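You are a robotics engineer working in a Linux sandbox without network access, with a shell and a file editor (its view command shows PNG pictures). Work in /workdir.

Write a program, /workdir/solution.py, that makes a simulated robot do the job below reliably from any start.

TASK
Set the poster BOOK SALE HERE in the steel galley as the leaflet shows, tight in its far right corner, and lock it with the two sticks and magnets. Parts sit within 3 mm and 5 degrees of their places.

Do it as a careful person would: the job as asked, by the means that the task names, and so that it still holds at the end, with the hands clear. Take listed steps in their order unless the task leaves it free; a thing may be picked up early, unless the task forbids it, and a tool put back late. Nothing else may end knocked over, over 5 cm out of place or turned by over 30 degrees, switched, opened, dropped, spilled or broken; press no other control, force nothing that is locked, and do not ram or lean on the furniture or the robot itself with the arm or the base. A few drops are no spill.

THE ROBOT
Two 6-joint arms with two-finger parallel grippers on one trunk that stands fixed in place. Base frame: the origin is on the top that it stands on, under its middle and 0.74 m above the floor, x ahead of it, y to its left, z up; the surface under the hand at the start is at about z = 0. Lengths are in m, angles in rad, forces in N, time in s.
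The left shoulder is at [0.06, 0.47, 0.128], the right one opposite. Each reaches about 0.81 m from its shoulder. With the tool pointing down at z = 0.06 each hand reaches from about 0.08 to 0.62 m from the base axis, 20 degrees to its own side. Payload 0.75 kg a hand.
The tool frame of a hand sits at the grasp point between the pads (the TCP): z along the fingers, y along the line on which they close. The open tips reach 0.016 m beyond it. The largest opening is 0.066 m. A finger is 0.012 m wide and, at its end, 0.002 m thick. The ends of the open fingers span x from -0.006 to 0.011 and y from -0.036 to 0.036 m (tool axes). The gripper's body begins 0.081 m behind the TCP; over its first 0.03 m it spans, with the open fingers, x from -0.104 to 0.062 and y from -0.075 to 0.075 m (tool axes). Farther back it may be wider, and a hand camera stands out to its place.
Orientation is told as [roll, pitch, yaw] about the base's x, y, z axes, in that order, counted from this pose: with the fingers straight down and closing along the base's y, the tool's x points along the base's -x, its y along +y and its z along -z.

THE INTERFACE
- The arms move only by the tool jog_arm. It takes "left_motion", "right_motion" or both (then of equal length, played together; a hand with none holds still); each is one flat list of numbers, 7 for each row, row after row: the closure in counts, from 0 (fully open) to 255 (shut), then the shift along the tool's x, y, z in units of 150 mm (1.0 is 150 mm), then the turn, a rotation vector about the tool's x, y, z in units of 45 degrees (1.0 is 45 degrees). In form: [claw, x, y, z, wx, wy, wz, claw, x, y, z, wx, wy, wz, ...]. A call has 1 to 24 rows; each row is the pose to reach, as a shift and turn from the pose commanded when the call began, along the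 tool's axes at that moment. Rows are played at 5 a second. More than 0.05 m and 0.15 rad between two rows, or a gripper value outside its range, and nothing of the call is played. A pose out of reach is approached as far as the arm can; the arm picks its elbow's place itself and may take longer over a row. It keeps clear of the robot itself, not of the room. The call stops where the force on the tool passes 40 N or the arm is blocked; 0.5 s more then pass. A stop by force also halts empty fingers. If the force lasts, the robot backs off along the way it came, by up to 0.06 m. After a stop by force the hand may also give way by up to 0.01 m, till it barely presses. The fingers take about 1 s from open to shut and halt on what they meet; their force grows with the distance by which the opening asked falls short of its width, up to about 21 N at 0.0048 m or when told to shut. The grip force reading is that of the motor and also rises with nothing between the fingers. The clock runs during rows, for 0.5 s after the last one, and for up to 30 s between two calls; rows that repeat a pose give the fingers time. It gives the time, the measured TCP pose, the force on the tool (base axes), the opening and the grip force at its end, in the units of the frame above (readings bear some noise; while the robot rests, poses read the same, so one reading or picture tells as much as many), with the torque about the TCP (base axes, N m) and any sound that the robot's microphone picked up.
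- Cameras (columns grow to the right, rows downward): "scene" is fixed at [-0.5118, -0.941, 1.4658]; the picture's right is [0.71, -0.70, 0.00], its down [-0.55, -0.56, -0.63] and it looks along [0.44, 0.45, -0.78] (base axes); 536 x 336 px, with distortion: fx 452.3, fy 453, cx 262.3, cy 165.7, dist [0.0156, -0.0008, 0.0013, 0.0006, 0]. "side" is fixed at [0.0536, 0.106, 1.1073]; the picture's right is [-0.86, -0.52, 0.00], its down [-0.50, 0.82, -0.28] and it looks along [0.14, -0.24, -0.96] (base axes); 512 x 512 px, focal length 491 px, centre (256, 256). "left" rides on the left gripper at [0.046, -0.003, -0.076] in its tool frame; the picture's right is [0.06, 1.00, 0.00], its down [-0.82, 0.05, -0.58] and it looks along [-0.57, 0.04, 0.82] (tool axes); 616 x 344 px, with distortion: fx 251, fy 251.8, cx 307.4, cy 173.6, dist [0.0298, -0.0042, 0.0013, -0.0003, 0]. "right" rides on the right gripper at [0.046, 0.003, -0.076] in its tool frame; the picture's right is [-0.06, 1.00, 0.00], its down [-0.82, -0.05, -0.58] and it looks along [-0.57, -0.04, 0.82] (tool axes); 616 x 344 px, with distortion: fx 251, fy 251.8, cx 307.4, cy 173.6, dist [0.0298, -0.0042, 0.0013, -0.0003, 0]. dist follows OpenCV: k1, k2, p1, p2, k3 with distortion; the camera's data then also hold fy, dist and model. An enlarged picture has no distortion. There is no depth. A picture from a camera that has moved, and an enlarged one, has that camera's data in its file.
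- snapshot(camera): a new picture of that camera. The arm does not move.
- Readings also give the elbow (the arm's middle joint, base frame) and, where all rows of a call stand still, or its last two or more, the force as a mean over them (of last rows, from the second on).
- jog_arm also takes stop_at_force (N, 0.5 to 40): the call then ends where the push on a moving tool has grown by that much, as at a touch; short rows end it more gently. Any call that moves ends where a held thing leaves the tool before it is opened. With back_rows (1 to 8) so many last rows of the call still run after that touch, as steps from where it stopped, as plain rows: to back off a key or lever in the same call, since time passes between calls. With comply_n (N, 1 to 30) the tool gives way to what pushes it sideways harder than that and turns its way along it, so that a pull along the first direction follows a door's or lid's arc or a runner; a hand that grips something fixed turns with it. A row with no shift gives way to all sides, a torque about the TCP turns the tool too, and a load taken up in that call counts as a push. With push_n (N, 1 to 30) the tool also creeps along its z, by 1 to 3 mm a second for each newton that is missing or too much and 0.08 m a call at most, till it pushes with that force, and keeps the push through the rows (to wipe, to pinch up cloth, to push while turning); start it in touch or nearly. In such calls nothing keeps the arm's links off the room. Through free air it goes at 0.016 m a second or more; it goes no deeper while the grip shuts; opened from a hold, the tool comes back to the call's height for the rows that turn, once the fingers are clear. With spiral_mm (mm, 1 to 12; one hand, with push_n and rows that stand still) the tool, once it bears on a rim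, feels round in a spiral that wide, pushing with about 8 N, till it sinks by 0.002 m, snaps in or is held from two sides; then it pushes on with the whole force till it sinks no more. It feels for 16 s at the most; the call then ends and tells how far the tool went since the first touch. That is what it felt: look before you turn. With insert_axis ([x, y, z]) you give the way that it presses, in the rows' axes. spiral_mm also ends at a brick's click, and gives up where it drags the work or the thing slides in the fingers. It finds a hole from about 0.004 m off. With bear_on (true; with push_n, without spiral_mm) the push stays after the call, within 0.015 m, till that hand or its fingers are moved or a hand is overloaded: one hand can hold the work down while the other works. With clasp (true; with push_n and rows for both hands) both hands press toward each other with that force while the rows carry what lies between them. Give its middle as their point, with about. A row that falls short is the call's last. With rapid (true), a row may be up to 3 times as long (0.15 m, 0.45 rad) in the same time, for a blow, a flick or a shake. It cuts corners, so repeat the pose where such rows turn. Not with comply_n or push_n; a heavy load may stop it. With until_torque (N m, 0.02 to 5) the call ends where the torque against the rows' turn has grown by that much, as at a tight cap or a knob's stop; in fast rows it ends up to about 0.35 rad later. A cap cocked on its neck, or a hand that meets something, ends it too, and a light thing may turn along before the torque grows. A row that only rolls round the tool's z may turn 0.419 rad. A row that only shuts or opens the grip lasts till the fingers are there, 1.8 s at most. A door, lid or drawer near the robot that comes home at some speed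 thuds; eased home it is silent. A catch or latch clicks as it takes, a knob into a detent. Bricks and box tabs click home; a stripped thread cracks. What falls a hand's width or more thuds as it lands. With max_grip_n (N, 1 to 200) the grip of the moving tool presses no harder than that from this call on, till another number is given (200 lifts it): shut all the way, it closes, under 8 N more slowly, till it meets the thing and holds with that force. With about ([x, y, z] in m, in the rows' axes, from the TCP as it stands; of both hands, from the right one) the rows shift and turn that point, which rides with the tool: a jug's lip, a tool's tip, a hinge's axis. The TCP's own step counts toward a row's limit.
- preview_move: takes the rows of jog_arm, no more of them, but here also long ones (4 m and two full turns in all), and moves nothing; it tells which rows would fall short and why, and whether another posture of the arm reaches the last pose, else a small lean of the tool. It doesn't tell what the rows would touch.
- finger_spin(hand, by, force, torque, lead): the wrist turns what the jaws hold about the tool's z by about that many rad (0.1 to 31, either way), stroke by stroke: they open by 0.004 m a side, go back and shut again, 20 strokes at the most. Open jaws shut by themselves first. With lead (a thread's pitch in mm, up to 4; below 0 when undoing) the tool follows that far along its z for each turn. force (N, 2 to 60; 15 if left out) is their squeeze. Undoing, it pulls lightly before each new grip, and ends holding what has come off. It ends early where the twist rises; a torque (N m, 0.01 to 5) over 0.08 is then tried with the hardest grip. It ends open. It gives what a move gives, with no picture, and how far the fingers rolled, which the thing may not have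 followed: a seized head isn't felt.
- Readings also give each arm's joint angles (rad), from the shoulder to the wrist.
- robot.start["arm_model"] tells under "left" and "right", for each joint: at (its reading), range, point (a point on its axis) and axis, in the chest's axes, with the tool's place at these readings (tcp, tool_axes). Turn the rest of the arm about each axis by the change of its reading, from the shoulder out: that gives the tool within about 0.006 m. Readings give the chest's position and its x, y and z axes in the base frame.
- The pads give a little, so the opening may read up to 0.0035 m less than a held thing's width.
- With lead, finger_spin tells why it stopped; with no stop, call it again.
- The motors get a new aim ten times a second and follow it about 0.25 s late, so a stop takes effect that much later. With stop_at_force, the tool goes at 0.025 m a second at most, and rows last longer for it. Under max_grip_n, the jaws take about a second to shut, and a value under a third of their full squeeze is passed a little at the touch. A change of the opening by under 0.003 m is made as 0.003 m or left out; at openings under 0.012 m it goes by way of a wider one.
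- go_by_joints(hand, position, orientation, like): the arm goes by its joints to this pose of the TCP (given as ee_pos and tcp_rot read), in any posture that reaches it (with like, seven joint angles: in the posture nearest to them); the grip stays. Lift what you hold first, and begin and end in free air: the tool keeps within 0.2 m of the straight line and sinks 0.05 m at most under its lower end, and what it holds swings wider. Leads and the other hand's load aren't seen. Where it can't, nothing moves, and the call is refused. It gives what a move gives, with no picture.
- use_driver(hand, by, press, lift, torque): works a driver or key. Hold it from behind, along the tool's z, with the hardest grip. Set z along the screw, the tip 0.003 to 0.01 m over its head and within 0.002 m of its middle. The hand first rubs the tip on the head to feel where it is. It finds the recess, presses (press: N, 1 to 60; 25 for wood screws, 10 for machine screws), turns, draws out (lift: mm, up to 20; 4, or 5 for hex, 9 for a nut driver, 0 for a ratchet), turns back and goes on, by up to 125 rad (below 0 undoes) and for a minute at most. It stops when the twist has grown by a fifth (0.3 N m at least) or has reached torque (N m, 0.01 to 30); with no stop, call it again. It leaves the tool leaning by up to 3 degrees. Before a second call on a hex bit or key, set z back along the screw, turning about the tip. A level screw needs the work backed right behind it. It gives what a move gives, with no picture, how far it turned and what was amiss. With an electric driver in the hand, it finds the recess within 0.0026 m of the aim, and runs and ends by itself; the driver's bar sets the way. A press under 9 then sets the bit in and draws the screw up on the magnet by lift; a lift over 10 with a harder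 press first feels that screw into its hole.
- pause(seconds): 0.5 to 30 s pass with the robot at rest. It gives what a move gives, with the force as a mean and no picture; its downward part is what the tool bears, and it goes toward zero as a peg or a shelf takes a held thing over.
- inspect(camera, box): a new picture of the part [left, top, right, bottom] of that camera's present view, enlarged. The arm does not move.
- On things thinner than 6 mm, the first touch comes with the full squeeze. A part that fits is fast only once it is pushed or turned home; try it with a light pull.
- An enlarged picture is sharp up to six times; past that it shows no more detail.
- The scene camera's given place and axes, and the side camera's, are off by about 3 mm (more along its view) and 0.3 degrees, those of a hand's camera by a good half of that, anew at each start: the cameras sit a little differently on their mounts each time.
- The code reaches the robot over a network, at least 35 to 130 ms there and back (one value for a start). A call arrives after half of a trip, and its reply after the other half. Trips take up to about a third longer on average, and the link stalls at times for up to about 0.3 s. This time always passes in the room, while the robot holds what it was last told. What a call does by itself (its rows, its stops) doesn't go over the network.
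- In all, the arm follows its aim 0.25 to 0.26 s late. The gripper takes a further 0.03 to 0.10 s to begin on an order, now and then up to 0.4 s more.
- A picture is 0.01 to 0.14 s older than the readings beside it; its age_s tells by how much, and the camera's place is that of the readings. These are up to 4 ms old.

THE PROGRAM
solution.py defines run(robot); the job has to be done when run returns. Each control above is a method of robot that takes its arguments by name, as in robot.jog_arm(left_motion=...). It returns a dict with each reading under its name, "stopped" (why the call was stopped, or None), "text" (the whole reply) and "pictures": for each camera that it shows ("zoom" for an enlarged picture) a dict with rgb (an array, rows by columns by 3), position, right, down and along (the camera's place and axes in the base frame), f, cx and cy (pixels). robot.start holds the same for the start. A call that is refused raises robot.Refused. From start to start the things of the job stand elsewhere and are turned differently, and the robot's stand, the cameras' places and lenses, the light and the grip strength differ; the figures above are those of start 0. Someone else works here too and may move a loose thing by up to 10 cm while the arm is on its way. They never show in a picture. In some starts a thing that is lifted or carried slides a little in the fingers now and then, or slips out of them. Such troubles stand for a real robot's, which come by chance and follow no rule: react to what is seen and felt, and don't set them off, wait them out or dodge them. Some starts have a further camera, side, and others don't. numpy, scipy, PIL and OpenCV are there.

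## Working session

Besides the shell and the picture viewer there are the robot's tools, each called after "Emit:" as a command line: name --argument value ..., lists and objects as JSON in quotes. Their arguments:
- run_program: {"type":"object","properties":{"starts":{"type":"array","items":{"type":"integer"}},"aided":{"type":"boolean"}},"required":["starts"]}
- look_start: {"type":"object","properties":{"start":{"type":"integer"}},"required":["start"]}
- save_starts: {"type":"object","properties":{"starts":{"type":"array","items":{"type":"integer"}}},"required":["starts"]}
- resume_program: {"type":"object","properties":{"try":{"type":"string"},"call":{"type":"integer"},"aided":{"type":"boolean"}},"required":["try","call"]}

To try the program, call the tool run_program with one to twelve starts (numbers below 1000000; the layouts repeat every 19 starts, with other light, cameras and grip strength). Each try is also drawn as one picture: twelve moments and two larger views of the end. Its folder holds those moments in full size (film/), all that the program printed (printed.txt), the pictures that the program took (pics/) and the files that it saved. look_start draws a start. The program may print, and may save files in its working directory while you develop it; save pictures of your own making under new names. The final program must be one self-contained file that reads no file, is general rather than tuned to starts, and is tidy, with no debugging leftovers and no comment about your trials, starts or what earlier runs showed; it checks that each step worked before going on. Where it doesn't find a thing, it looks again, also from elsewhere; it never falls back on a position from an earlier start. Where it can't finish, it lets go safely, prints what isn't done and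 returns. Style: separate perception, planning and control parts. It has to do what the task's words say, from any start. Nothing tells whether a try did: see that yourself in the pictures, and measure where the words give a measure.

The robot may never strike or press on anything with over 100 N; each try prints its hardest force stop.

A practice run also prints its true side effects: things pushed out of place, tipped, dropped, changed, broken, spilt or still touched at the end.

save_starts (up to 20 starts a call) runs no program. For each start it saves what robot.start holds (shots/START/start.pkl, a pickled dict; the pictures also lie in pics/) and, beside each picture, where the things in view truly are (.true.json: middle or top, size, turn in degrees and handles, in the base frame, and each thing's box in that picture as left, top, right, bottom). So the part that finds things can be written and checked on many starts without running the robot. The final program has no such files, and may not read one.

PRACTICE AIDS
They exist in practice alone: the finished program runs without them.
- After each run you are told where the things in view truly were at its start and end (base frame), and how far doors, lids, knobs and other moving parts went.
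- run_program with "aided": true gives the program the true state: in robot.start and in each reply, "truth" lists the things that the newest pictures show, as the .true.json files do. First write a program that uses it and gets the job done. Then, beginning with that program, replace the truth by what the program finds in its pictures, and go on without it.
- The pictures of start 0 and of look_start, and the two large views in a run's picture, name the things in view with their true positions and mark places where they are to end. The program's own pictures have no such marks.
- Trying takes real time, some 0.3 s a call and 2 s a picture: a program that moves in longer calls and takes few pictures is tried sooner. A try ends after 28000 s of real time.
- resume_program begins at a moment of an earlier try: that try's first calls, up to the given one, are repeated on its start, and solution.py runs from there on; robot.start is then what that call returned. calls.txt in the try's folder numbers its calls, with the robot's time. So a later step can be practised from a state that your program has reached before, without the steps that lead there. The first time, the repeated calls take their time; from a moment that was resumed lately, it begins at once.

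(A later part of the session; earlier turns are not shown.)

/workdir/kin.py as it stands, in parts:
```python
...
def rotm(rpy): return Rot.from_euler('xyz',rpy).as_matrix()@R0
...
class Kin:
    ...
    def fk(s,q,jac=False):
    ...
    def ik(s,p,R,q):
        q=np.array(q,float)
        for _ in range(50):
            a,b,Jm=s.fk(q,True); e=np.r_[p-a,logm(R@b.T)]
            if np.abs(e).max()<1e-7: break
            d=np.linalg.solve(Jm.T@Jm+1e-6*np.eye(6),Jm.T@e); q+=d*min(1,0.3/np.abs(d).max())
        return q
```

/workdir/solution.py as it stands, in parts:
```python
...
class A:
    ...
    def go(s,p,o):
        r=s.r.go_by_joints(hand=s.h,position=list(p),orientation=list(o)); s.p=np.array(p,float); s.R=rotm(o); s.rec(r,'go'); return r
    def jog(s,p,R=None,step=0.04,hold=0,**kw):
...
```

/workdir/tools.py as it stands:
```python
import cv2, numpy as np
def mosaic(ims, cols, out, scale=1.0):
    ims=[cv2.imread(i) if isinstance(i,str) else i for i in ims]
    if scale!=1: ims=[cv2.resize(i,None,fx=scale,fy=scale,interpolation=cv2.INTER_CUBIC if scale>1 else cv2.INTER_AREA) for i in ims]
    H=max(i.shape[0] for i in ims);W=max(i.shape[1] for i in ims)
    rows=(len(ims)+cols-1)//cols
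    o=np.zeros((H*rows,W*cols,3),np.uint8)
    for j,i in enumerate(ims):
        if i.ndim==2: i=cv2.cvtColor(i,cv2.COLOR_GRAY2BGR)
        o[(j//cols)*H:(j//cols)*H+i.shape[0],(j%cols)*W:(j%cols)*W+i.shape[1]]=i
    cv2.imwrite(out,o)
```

View /workdir/tmp/a.png

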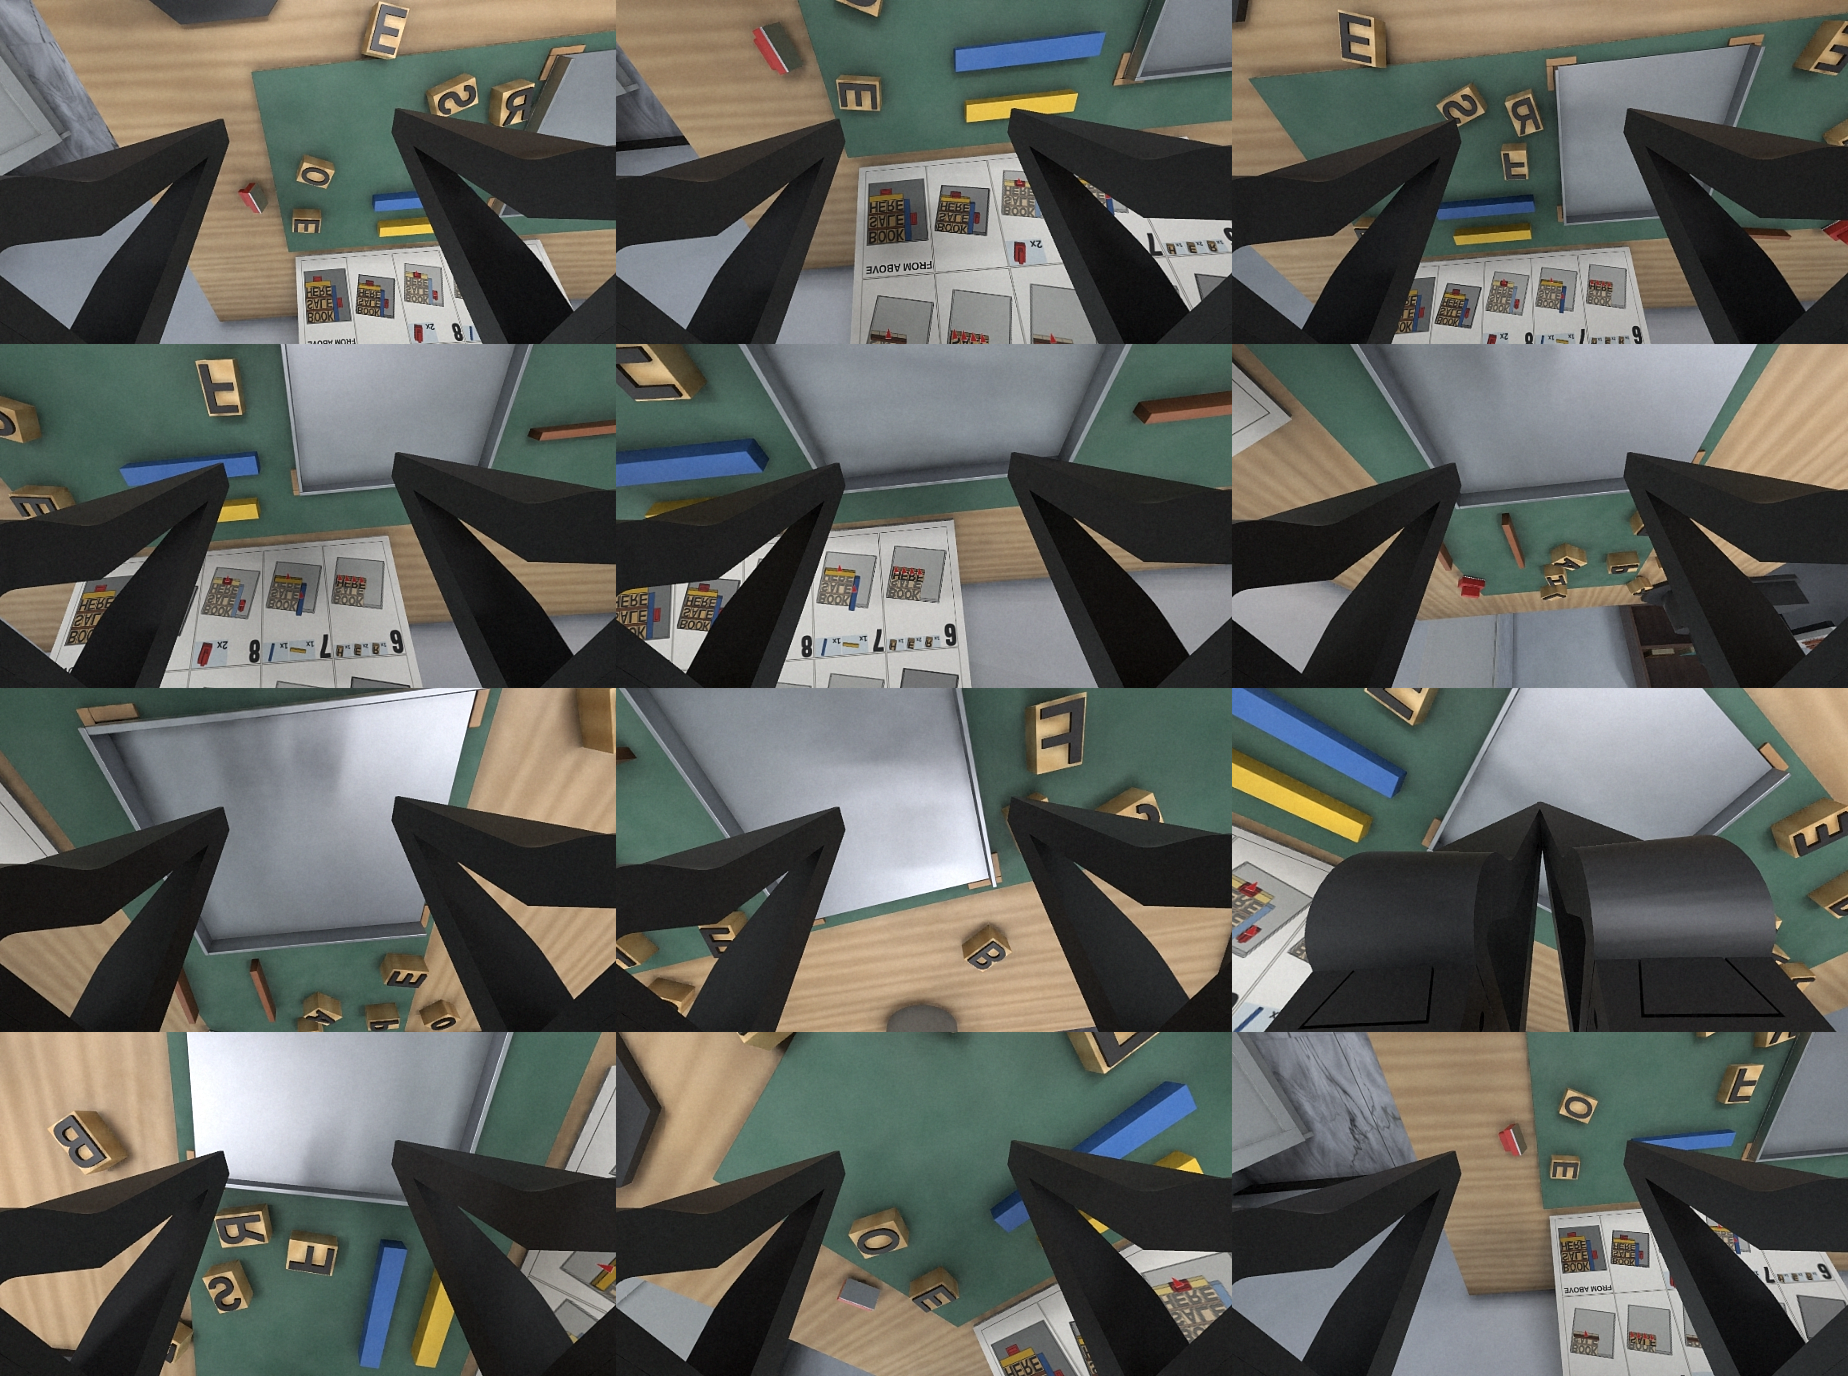

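View /workdir/tmp/b.png

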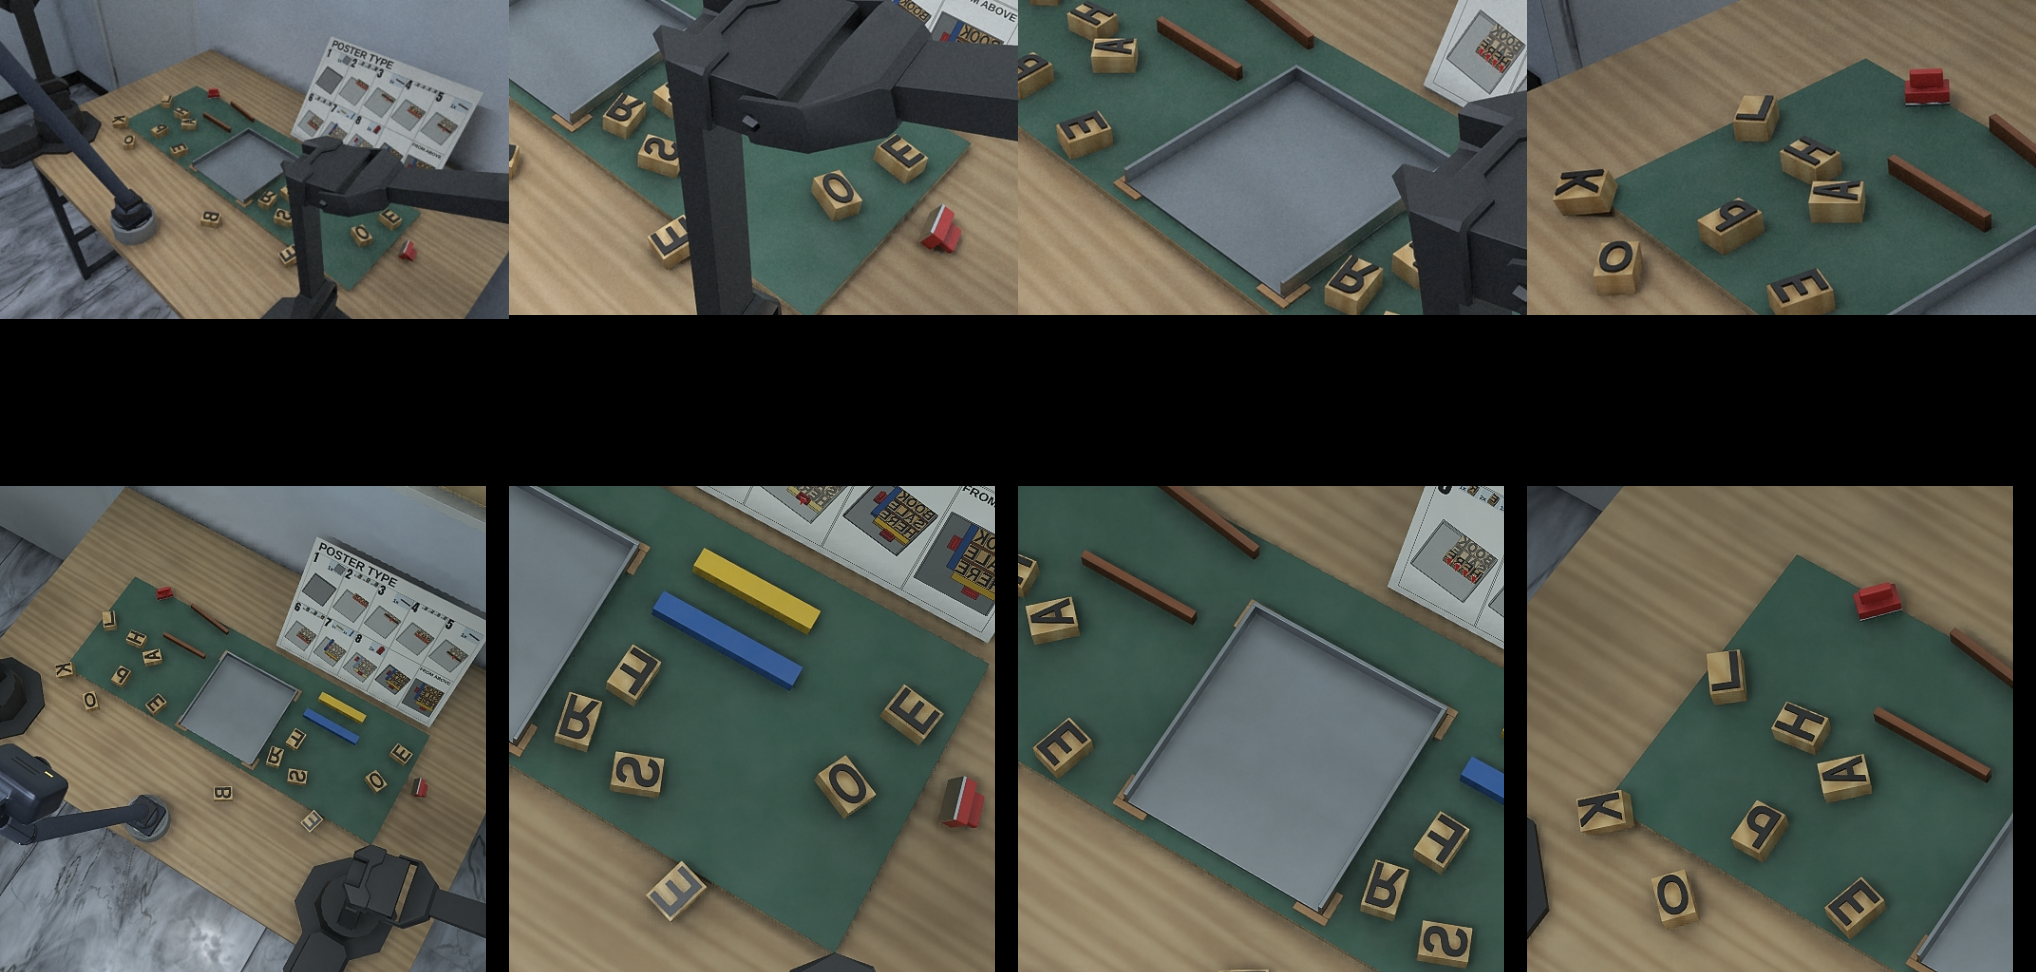

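Emit:
run_program --starts '[9,10,14]' --aided true

```text
start 9: the program ran to its end; ended at 12 s after 48 calls; force stops 0; side effects: none; picture: runs/006_start9/film.png
truly, at the start (base frame, m): letter b block middle [0.201, -0.408, 0.018], turned 168.0 degrees; letter o block middle [0.106, 0.072, 0.012], turned -100.0 degrees; letter o block middle [0.332, -0.275, 0.021], turned -50.0 degrees; letter k block middle [0.177, 0.314, 0.012], turned -77.0 degrees; thin spacing strip middle [0.297, 0.224, 0.017], turned -88.0 degrees; letter s block middle [0.175, -0.182, 0.012], turned -56.0 degrees; letter a block middle [0.488, -0.043, 0.021], turned -150.0 degrees; letter l block middle [0.387, 0.366, 0.021], turned 161.0 degrees; letter e block middle [0.188, 0.147, 0.016], turned 77.0 degrees; thin spacing strip middle [0.518, 0.175, 0.016], turned -32.0 degrees; letter h block middle [0.352, 0.165, 0.021], turned 175.0 degrees; letter e block middle [0.169, -0.3, 0.012], turned 161.0 degrees; letter r block middle [0.237, -0.22, 0.021], turned 173.0 degrees; letter e block middle [0.376, -0.459, 0.02], turned -41.0 degrees; long side stick middle [0.392, -0.283, 0.017], turned -87.0 degrees; short foot stick middle [0.46, -0.245, 0.017], turned -90.0 degrees
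truly, at the end (base frame, m): letter b block middle [0.201, -0.408, 0.018], turned 168.0 degrees; letter o block middle [0.106, 0.072, 0.012], turned -100.0 degrees; letter o block middle [0.332, -0.275, 0.021], turned -50.0 degrees; letter k block middle [0.177, 0.314, 0.012], turned -77.0 degrees; thin spacing strip middle [0.297, 0.224, 0.017], turned -88.0 degrees; letter s block middle [0.175, -0.182, 0.012], turned -56.0 degrees; letter a block middle [0.488, -0.043, 0.021], turned -150.0 degrees; letter l block middle [0.387, 0.366, 0.021], turned 161.0 degrees; letter e block middle [0.188, 0.147, 0.016], turned 77.0 degrees; thin spacing strip middle [0.518, 0.175, 0.016], turned -32.0 degrees; letter h block middle [0.352, 0.165, 0.021], turned 175.0 degrees; letter e block middle [0.169, -0.3, 0.012], turned 161.0 degrees; letter r block middle [0.237, -0.22, 0.021], turned 173.0 degrees; letter e block middle [0.376, -0.459, 0.02], turned -41.0 degrees; long side stick middle [0.392, -0.283, 0.017], turned -87.0 degrees; short foot stick middle [0.46, -0.245, 0.017], turned -90.0 degrees

start 10: the program ran to its end; ended at 14 s after 48 calls; force stops 0; side effects: none; picture: runs/006_start10/film.png
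truly, at the start (base frame, m): letter b block middle [0.116, -0.2, 0.012], turned 69.0 degrees; letter o block middle [0.233, 0.185, 0.021], turned 48.0 degrees; letter o block middle [0.32, -0.289, 0.021], turned -158.0 degrees; letter k block middle [0.174, 0.33, 0.012], turned 46.0 degrees; thin spacing strip middle [0.427, 0.347, 0.017], turned 19.0 degrees; letter s block middle [0.241, -0.257, 0.021], turned 172.0 degrees; letter a block middle [0.3, 0.354, 0.021], turned -85.0 degrees; letter l block middle [0.348, 0.133, 0.021], turned -65.0 degrees; letter e block middle [0.171, 0.091, 0.012], turned 98.0 degrees; thin spacing strip middle [0.448, 0.213, 0.017], turned -149.0 degrees; letter h block middle [0.487, 0.123, 0.021], turned 7.0 degrees; letter e block middle [0.222, -0.446, 0.021], turned 19.0 degrees; letter r block middle [0.198, -0.191, 0.018], turned 56.0 degrees; letter e block middle [0.284, -0.451, 0.021], turned 17.0 degrees; long side stick middle [0.405, -0.245, 0.017], turned -90.0 degrees; short foot stick middle [0.447, -0.312, 0.017], turned 86.0 degrees
truly, at the end (base frame, m): letter b block middle [0.116, -0.2, 0.012], turned 69.0 degrees; letter o block middle [0.233, 0.185, 0.021], turned 48.0 degrees; letter o block middle [0.32, -0.289, 0.021], turned -158.0 degrees; letter k block middle [0.174, 0.33, 0.012], turned 46.0 degrees; thin spacing strip middle [0.427, 0.347, 0.017], turned 19.0 degrees; letter s block middle [0.241, -0.257, 0.021], turned 172.0 degrees; letter a block middle [0.3, 0.354, 0.021], turned -85.0 degrees; letter l block middle [0.348, 0.133, 0.021], turned -65.0 degrees; letter e block middle [0.171, 0.091, 0.012], turned 98.0 degrees; thin spacing strip middle [0.448, 0.213, 0.017], turned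 -149.0 degrees; letter h block middle [0.487, 0.123, 0.021], turned 7.0 degrees; letter e block middle [0.222, -0.446, 0.021], turned 19.0 degrees; letter r block middle [0.198, -0.191, 0.018], turned 56.0 degrees; letter e block middle [0.284, -0.451, 0.021], turned 17.0 degrees; long side stick middle [0.405, -0.245, 0.017], turned -90.0 degrees; short foot stick middle [0.447, -0.312, 0.017], turned 86.0 degrees

start 14: the program ran to its end; ended at 13 s after 48 calls; force stops 0; side effects: none; picture: runs/006_start14/film.png
truly, at the start (base frame, m): letter b block middle [0.199, -0.431, 0.018], turned -83.0 degrees; letter o block middle [0.227, 0.363, 0.021], turned 102.0 degrees; letter o block middle [0.444, -0.45, 0.021], turned 113.0 degrees; letter k block middle [0.169, 0.224, 0.012], turned 90.0 degrees; thin spacing strip middle [0.405, 0.165, 0.017], turned -90.0 degrees; letter s block middle [0.255, -0.197, 0.021], turned 165.0 degrees; letter a block middle [0.453, 0.233, 0.021], turned 1.0 degrees; letter l block middle [0.337, 0.206, 0.021], turned 161.0 degrees; letter e block middle [0.2, 0.142, 0.017], turned -2.0 degrees; thin spacing strip middle [0.48, 0.123, 0.017], turned -23.0 degrees; letter h block middle [0.337, 0.104, 0.021], turned 100.0 degrees; letter e block middle [0.191, -0.349, 0.017], turned 45.0 degrees; letter r block middle [0.176, -0.286, 0.012], turned -54.0 degrees; letter e block middle [0.299, -0.26, 0.021], turned -143.0 degrees; long side stick middle [0.405, -0.245, 0.017], turned -90.0 degrees; short foot stick middle [0.46, -0.245, 0.017], turned -90.0 degrees
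truly, at the end (base frame, m): letter b block middle [0.199, -0.431, 0.018], turned -83.0 degrees; letter o block middle [0.227, 0.363, 0.021], turned 102.0 degrees; letter o block middle [0.444, -0.45, 0.021], turned 113.0 degrees; letter k block middle [0.169, 0.224, 0.012], turned 90.0 degrees; thin spacing strip middle [0.405, 0.165, 0.017], turned -90.0 degrees; letter s block middle [0.255, -0.197, 0.021], turned 165.0 degrees; letter a block middle [0.453, 0.233, 0.021], turned 1.0 degrees; letter l block middle [0.337, 0.206, 0.021], turned 161.0 degrees; letter e block middle [0.2, 0.142, 0.017], turned -2.0 degrees; thin spacing strip middle [0.48, 0.123, 0.017], turned -23.0 degrees; letter h block middle [0.337, 0.104, 0.021], turned 100.0 degrees; letter e block middle [0.191, -0.349, 0.017], turned 45.0 degrees; letter r block middle [0.176, -0.286, 0.012], turned -54.0 degrees; letter e block middle [0.299, -0.26, 0.021], turned -143.0 degrees; long side stick middle [0.405, -0.245, 0.017], turned -90.0 degrees; short foot stick middle [0.46, -0.245, 0.017], turned -90.0 degrees
```

```bash
cd /workdir; cat > dev1.py <<'EOF'
import pickle,json,numpy as np,cv2
from tools import *
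def proj(p,X):
    d=np.asarray(X)-p['position']; z=d@p['along']
    x=d@p['right']/z;y=d@p['down']/z
    if 'dist' in p:
        k1,k2,p1,p2,k3=p['dist'];r2=x*x+y*y;k=1+r2*(k1+r2*(k2+r2*k3))
        x,y=x*k+2*p1*x*y+p2*(r2+2*x*x),y*k+p1*(r2+2*y*y)+2*p2*x*y
    return np.stack([p['cx']+p['f']*x,p['cy']+p.get('fy',p['f'])*y],-1)
def truth(s): return json.load(open(f'shots/{s%19}/pics/000_side.true.json'))['things']
def patch(p,c,yaw,z,w=0.05,h=0.06,res=6000):
    u,v=np.meshgrid((np.arange(int(w*res))+.5)/res-w/2,h/2-(np.arange(int(h*res))+.5)/res)
    cs,sn=np.cos(yaw),np.sin(yaw)
    X=np.stack([c[0]+cs*u-sn*v,c[1]+sn*u+cs*v,0*u+z],-1)
    uv=proj(p,X).astype(np.float32)
    return cv2.remap(p['rgb'],uv[...,0],uv[...,1],cv2.INTER_CUBIC)
if __name__=='__main__':
    ims=[]
    for s in (9,10,14):
        Z=pickle.load(open(f'runs/006_start{s}/zoom.pkl','rb'))
        for t in truth(s):
            if 'block' not in t['name']: continue
            c,p=min([(c,p) for c,p in Z[1:] if c=='side'],key=lambda a:np.abs(proj(a[1],t['centre'])-256).max())
            ims.append(patch(p,t['centre'],np.radians(t['yaw']),t['centre'][2]+0.0115,res=3000)[:,:,::-1])
    mosaic(ims,12,'tmp/a.png')
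    Z=pickle.load(open(f'runs/006_start9/zoom.pkl','rb'))
    print([(c,p['f']) for c,p in Z][::8])
    mosaic([p['rgb'][:,:,::-1] for c,p in Z if c=='scene'][8:],4,'tmp/b.png',0.9)
EOF
python3 dev1.py
```

```text
[('side', 616.7), ('side', 3671.3), ('side', 3671.3), ('scene', 2491.5), ('scene', 2491.5), ('scene', 2491.5)]
```

View /workdir/tmp/a.png

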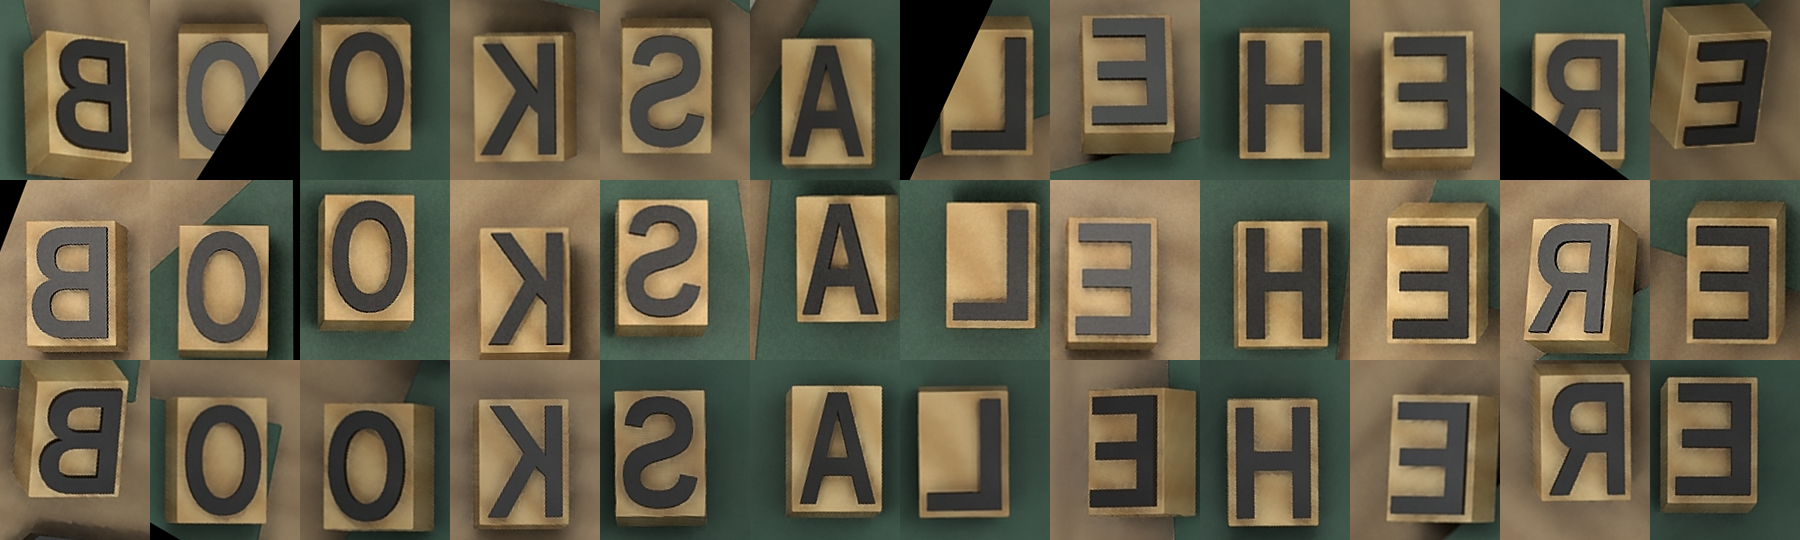

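View /workdir/tmp/b.png

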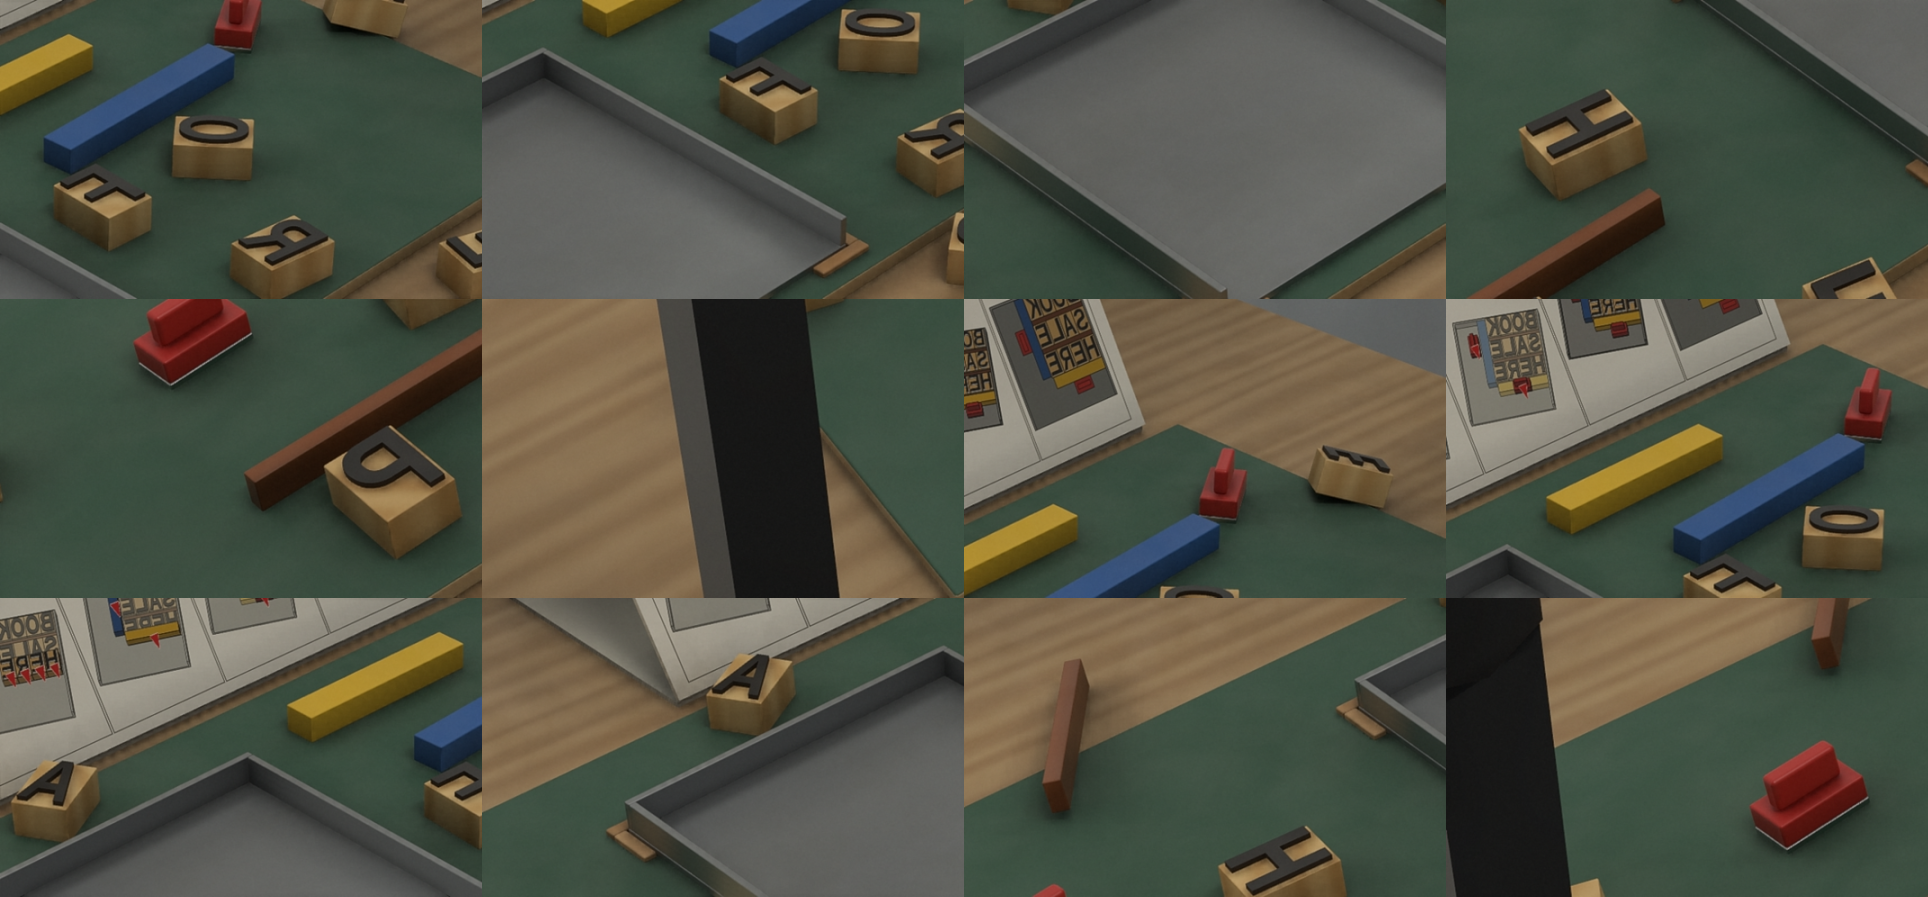

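```bash
cd /workdir; cat > dev2.py <<'EOF'
from kin import *
import pickle
np.set_printoptions(precision=2,suppress=True,linewidth=200)
log,m=pickle.load(open('runs/004_start1/log.pkl','rb'))
K={h:Kin(m[h]) for h in m}
def row(l,K):
    h=l['hand'];r=l['r'];k=K[h]
    q=np.array(r[h+'_joint angles'])[J]
    qm=k.ik(np.array(r[h+'_ee_pos']),rotm(r[h+'_tcp_rot']),q)
    qc=k.ik(l['p'],l['R'],q)
    Jm=k.fk(qm,True)[2]
    return qm,qc,Jm.T@np.r_[r[h+'_ft_force'],r[h+'_wrist_torque']]
D=np.array([row(l,K) for l in log[2:]])
e=(D[:,0]-D[:,1])*1e3;t=D[:,2]
for i in range(0,len(D),2): print(e[i].round(0),t[i])
for j in range(6):
    c=np.polyfit(e[:,j],t[:,j],1);print(j,c*[1e3,1],np.std(np.polyval(c,e[:,j])-t[:,j]))
log,m,fx=pickle.load(open('runs/005_start1/log.pkl','rb'))
K={h:Kin(m[h]) for h in m};pq=None
for l in log:
    if l['kind']=='snap':continue
    qm,qc,t=row(l,K)
    if pq is not None: print(l['hand'][0],qc,np.sign((qc-pq).round(2)).astype(int),((qm-qc)*1e3).round(0),t)
    pq=qc
EOF
python3 dev2.py
```

```text
[ 2.  4. -2.  2.  7.  1.] [ 0.63 -2.7  -2.21  0.3  -0.35  0.03]
[1. 6. 0. 2. 5. 1.] [ 0.11 -1.89 -1.25  0.03  0.02  0.01]
[ 3.  3. 15.  3. -2.  1.] [0.44 1.04 3.84 0.18 2.63 0.06]
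[ 3.  4. 16.  2. -4.  2.] [0.04 2.13 5.4  0.08 3.32 0.01]
[-3. 11.  7.  1. -1. -3.] [-0.29 -1.27 -0.94 -0.09 -0.03  0.02]
[-4. 26.  1.  1.  2. -4.] [ 0.06 -1.34 -3.8  -0.01 -2.35 -0.02]
[-4. 40.  1.  2.  1. -7.] [ 0.17 -1.09 -5.12  0.08 -3.54 -0.02]
[-3. 44. -0.  1.  3. -4.] [-0.27 -0.8  -5.08 -0.08 -3.57 -0.01]
[ 0. 38.  9.  2. -1. -1.] [ 0.15  1.74 -0.19  0.09 -1.06  0.05]
[ 3. 23. 18.  2. -6.  2.] [0.1  2.82 3.83 0.15 1.59 0.06]
[-2.  9.  9.  2. -1. -4.] [-0.56  1.86  5.39 -0.18  3.38 -0.  ]
[-4.  6. 16.  2. -6. -6.] [-0.39  1.58  5.06 -0.13  3.31 -0.04]
[ 1. 19. -5.  2.  3.  0.] [ 0.16 -2.43 -3.14  0.1  -1.32  0.04]
[ 1. 34. -6.  3.  5.  0.] [-0.15 -1.37 -4.12 -0.05 -2.63  0.06]
[ 3. 46. -5.  2.  5.  0.] [ 0.28 -0.91 -5.14  0.15 -3.65  0.04]
[ 1. 43. -4.  3.  5.  0.] [ 0.32 -1.1  -5.43  0.11 -3.73  0.02]
[-3. 38.  8.  2. -1. -4.] [-0.25  2.57  1.96 -0.08  0.26 -0.  ]
[-3. 21. 17.  1. -7. -6.] [-0.01  2.24  3.97 -0.02  2.   -0.03]
[-2. 16. 13.  1. -3. -4.] [-0.52  2.5   4.87 -0.23  2.64 -0.04]
[-1. 21. 12.  2. -3. -4.] [-0.6   2.2   4.22 -0.26  2.26 -0.02]
[-1. 21.  5.  3.  3. -4.] [-0.58  0.07  0.   -0.22  0.13 -0.02]
[-1. 15.  3.  2.  1. -3.] [-0.12 -2.24 -2.89 -0.06 -1.12 -0.02]
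[-1. 11.  2.  2.  2. -3.] [-0.19 -2.16 -3.01 -0.05 -1.29  0.02]
[-1.  6. -1.  2.  3. -3.] [-0.17 -2.4  -2.12 -0.09 -0.42 -0.04]
[-1.  9.  3.  2. -4. -4.] [ 0.18 -2.01 -2.24  0.1  -0.98 -0.  ]
[-1. 14. 14.  3. -4. -4.] [-0.06  2.64  4.71 -0.02  2.44  0.02]
0 [62.1   0.03] 0.26673557197509484
1 [-3.29  0.13] 1.8903036171141885
2 [422.58  -2.29] 1.6378270081666542
3 [3.47 0.01] 0.12466373840939637
4 [-452.62    0.02] 1.4627911646222815
5 [7.22 0.02] 0.021539439752837435
r [ 0.1  -0.52  1.81 -0.    1.85  0.1 ] [0 0 0 0 0 0] [ 3. 18. -5.  1. -2.  6.] [ 0.23 -0.01 -2.95  0.27 -1.95  0.02]
r [ 0.46 -0.68  2.18  0.    1.64  0.46] [ 1 -1  1  0 -1  1] [ 1.  8.  1. -3.  5.  3.] [-0.36  0.12 -2.78 -0.51 -1.28 -0.02]
r [0.34 0.   1.59 0.   1.54 0.34] [-1  1 -1  0 -1 -1] [-2. -0. 23. -1. -9. -0.] [-0.02  1.27  3.94 -0.05  1.72 -0.01]
r [ 1.11 -0.01  1.6   0.    1.54  1.11] [ 1 -1  1  0  0  1] [-3. -4. 22. -2. -5. -1.] [-0.35  0.9   4.23 -0.29  2.14 -0.07]
r [0.86 0.36 1.17 0.   1.61 0.86] [-1  1 -1  0  1 -1] [  3.  -4.  29.  -1. -11.   5.] [0.1  1.96 5.02 0.01 2.92 0.03]
r [ 1.07  0.46  1.32 -0.33  1.2   1.16] [ 1  1  1 -1 -1  1] [-3.  3.  2.  8.  2. -8.] [-0.58 -2.4  -1.74 -0.41 -0.09  0.02]
r [ 0.86  0.4   1.42  0.26  1.07 -0.8 ] [-1 -1  1  1 -1 -1] [ 3.  6. 12. -5. -1.  5.] [ 0.75  0.77  3.89 -0.18  2.48  0.03]
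r [ 0.94  0.38  1.42 -0.    1.35 -0.63] [ 1 -1  0 -1  1  1] [-2. 27. 11. -1. -9. -3.] [ 0.39  1.42  0.84  0.25 -0.26 -0.01]
r [ 1.01  0.31  1.43 -0.17  1.34 -1.92] [ 1 -1  1 -1 -1 -1] [-3. 37.  2.  3.  1.  7.] [ 0.39 -0.54 -4.38 -0.07 -2.89  0.03]
r [0.94 0.36 1.34 0.   1.44 0.24] [-1  1 -1  1  1  1] [ 0. 24. -4. -1.  5. -9.] [ 0.25 -1.52 -3.43  0.03 -1.73 -0.03]
r [0.85 0.24 1.53 0.22 1.2  2.19] [-1 -1  1  1 -1  1] [ 1. 37.  1. -1.  1. -7.] [-0.74 -0.12 -4.33  0.09 -2.89 -0.05]
r [ 0.62 -0.14  2.1   0.    1.18  1.31] [-1 -1  1 -1 -1 -1] [ 1. 23. -4.  3.  7. -1.] [-0.09 -0.43 -4.05 -0.02 -2.13  0.03]
r [ 0.08 -0.36  1.7  -0.    1.81  0.08] [-1 -1 -1  0  1 -1] [ 0. 22. -1. -3.  9. -0.] [ 0.29  1.29  1.97  0.29 -0.09  0.03]
l [ 0.46 -0.68  2.18  0.    1.64  0.46] [ 1 -1  1  0 -1  1] [ 4. 17. -4.  2.  6.  2.] [-0.24  0.2  -2.74 -0.28 -1.23 -0.03]
l [0.34 0.   1.59 0.   1.54 0.34] [-1  1 -1  0 -1 -1] [ 2.  1.  9.  1. -0.  1.] [0.36 0.81 3.61 0.25 1.69 0.04]
l [ 1.11 -0.01  1.6   0.    1.54  1.11] [ 1 -1  1  0  0  1] [-5. -0. 18.  1. -9. -7.] [-0.26  1.14  4.42 -0.12  2.09 -0.08]
l [0.86 0.36 1.17 0.   1.61 0.86] [-1  1 -1  0  1 -1] [ 5.  3. 14.  1. -6.  5.] [-0.05  1.59  4.9  -0.    2.98  0.04]
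l [ 1.07  0.46  1.32 -0.33  1.2   1.16] [ 1  1  1 -1 -1  1] [-2.  2.  3. 12.  4. -6.] [-0.2  -2.5  -1.63 -0.27  0.09  0.  ]
l [ 0.86  0.4   1.42  0.26  1.07 -0.8 ] [-1 -1  1  1 -1 -1] [ 1. -1. 21. -0. -8.  3.] [ 1.    1.37  4.9  -0.24  2.86 -0.  ]
l [ 0.94  0.38  1.42 -0.    1.35 -0.63] [ 1 -1  0 -1  1  1] [-3. 24.  8.  1. -0. -3.] [-0.09  1.82  2.77  0.03  0.92 -0.01]
l [ 1.01  0.31  1.43 -0.17  1.34 -1.92] [ 1 -1  1 -1 -1 -1] [ 0. 44. -2. -2.  5.  7.] [ 0.13 -0.8  -4.91 -0.24 -3.07  0.08]
l [0.94 0.36 1.34 0.   1.44 0.24] [-1  1 -1  1  1  1] [ 3. 21.  1. -1.  3. -1.] [ 0.62 -1.63 -3.08  0.19 -1.33 -0.07]
l [0.85 0.24 1.53 0.22 1.2  2.19] [-1 -1  1  1 -1  1] [ 1. 46. -8. -3.  9. -5.] [-0.96 -0.33 -4.62 -0.06 -2.99 -0.07]
l [ 0.62 -0.14  2.1   0.    1.18  1.31] [-1 -1  1 -1 -1 -1] [10. 32. -3. -1.  5. 13.] [ 0.12 -0.03 -3.99  0.2  -2.33  0.06]
l [ 0.08 -0.36  1.7   0.    1.81  0.08] [-1 -1 -1  0  1 -1] [ 3. 15.  9. -1.  5.  1.] [ 0.1   1.4   1.96  0.1  -0.32  0.06]
r [-1.43 -0.18  1.35 -0.    1.97 -0.23] [-1  1 -1  0  1 -1] [ 7. -2. 17. -2. -5.  1.] [0.04 0.73 3.54 0.06 1.58 0.01]
l [-1.43 -0.18  1.35 -0.    1.97 -0.23] [0 0 0 0 0 0] [ 7.  1. 12. -3. -2.  2.] [-0.02  0.53  3.68  0.02  1.72  0.  ]
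```

```bash
cd /workdir; cat > dev3.py <<'EOF'
# chroma statistics of materials over all starts and cameras
from dev1 import *
np.set_printoptions(precision=3,suppress=True,linewidth=200)
S={k:[] for k in 'mat table steel blue yellow strip'.split()}
for s in range(19):
    d=pickle.load(open(f'shots/{s}/start.pkl','rb'))
    for c,p in d['pictures'].items():
        im=cv2.GaussianBlur(p['rgb'].astype(np.float32),(0,0),1)+1; ch=im/im.sum(2,keepdims=True)
        r,g,b=ch[...,0],ch[...,1],ch[...,2]; L=im.mean(2)
        for k,m in dict(mat=(g>r+.06)&(g>b+.02),table=(r>b+.1)&(r<.48)&(b>.2)&(L>60),blue=(b>.46)&(L>40),yellow=(b<.15)&(g>.36)&(L>50)).items():
            if m.sum()>30: S[k].append(np.r_[np.median(ch[m],0),np.median(L[m])])
for k,v in S.items():
    if v: v=np.array(v);print(k,len(v),v.mean(0),v.std(0),v.min(0),v.max(0))
EOF
python3 dev3.py
```

```text
mat 76 [ 0.28   0.383  0.337 77.476] [ 0.01   0.003  0.01  11.321] [ 0.252  0.375  0.317 52.204] [  0.299   0.39    0.36  106.787]
table 76 [  0.394   0.342   0.265 117.787] [ 0.009  0.004  0.007 12.702] [ 0.381  0.333  0.247 82.455] [  0.414   0.352   0.277 153.738]
blue 70 [ 0.201  0.311  0.487 93.192] [ 0.009  0.005  0.01  23.345] [ 0.172  0.294  0.468 52.535] [  0.217   0.319   0.513 144.867]
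yellow 44 [ 0.468  0.396  0.136 89.737] [ 0.007  0.007  0.007 26.792] [ 0.453  0.381  0.122 57.314] [  0.483   0.409   0.148 164.827]
```

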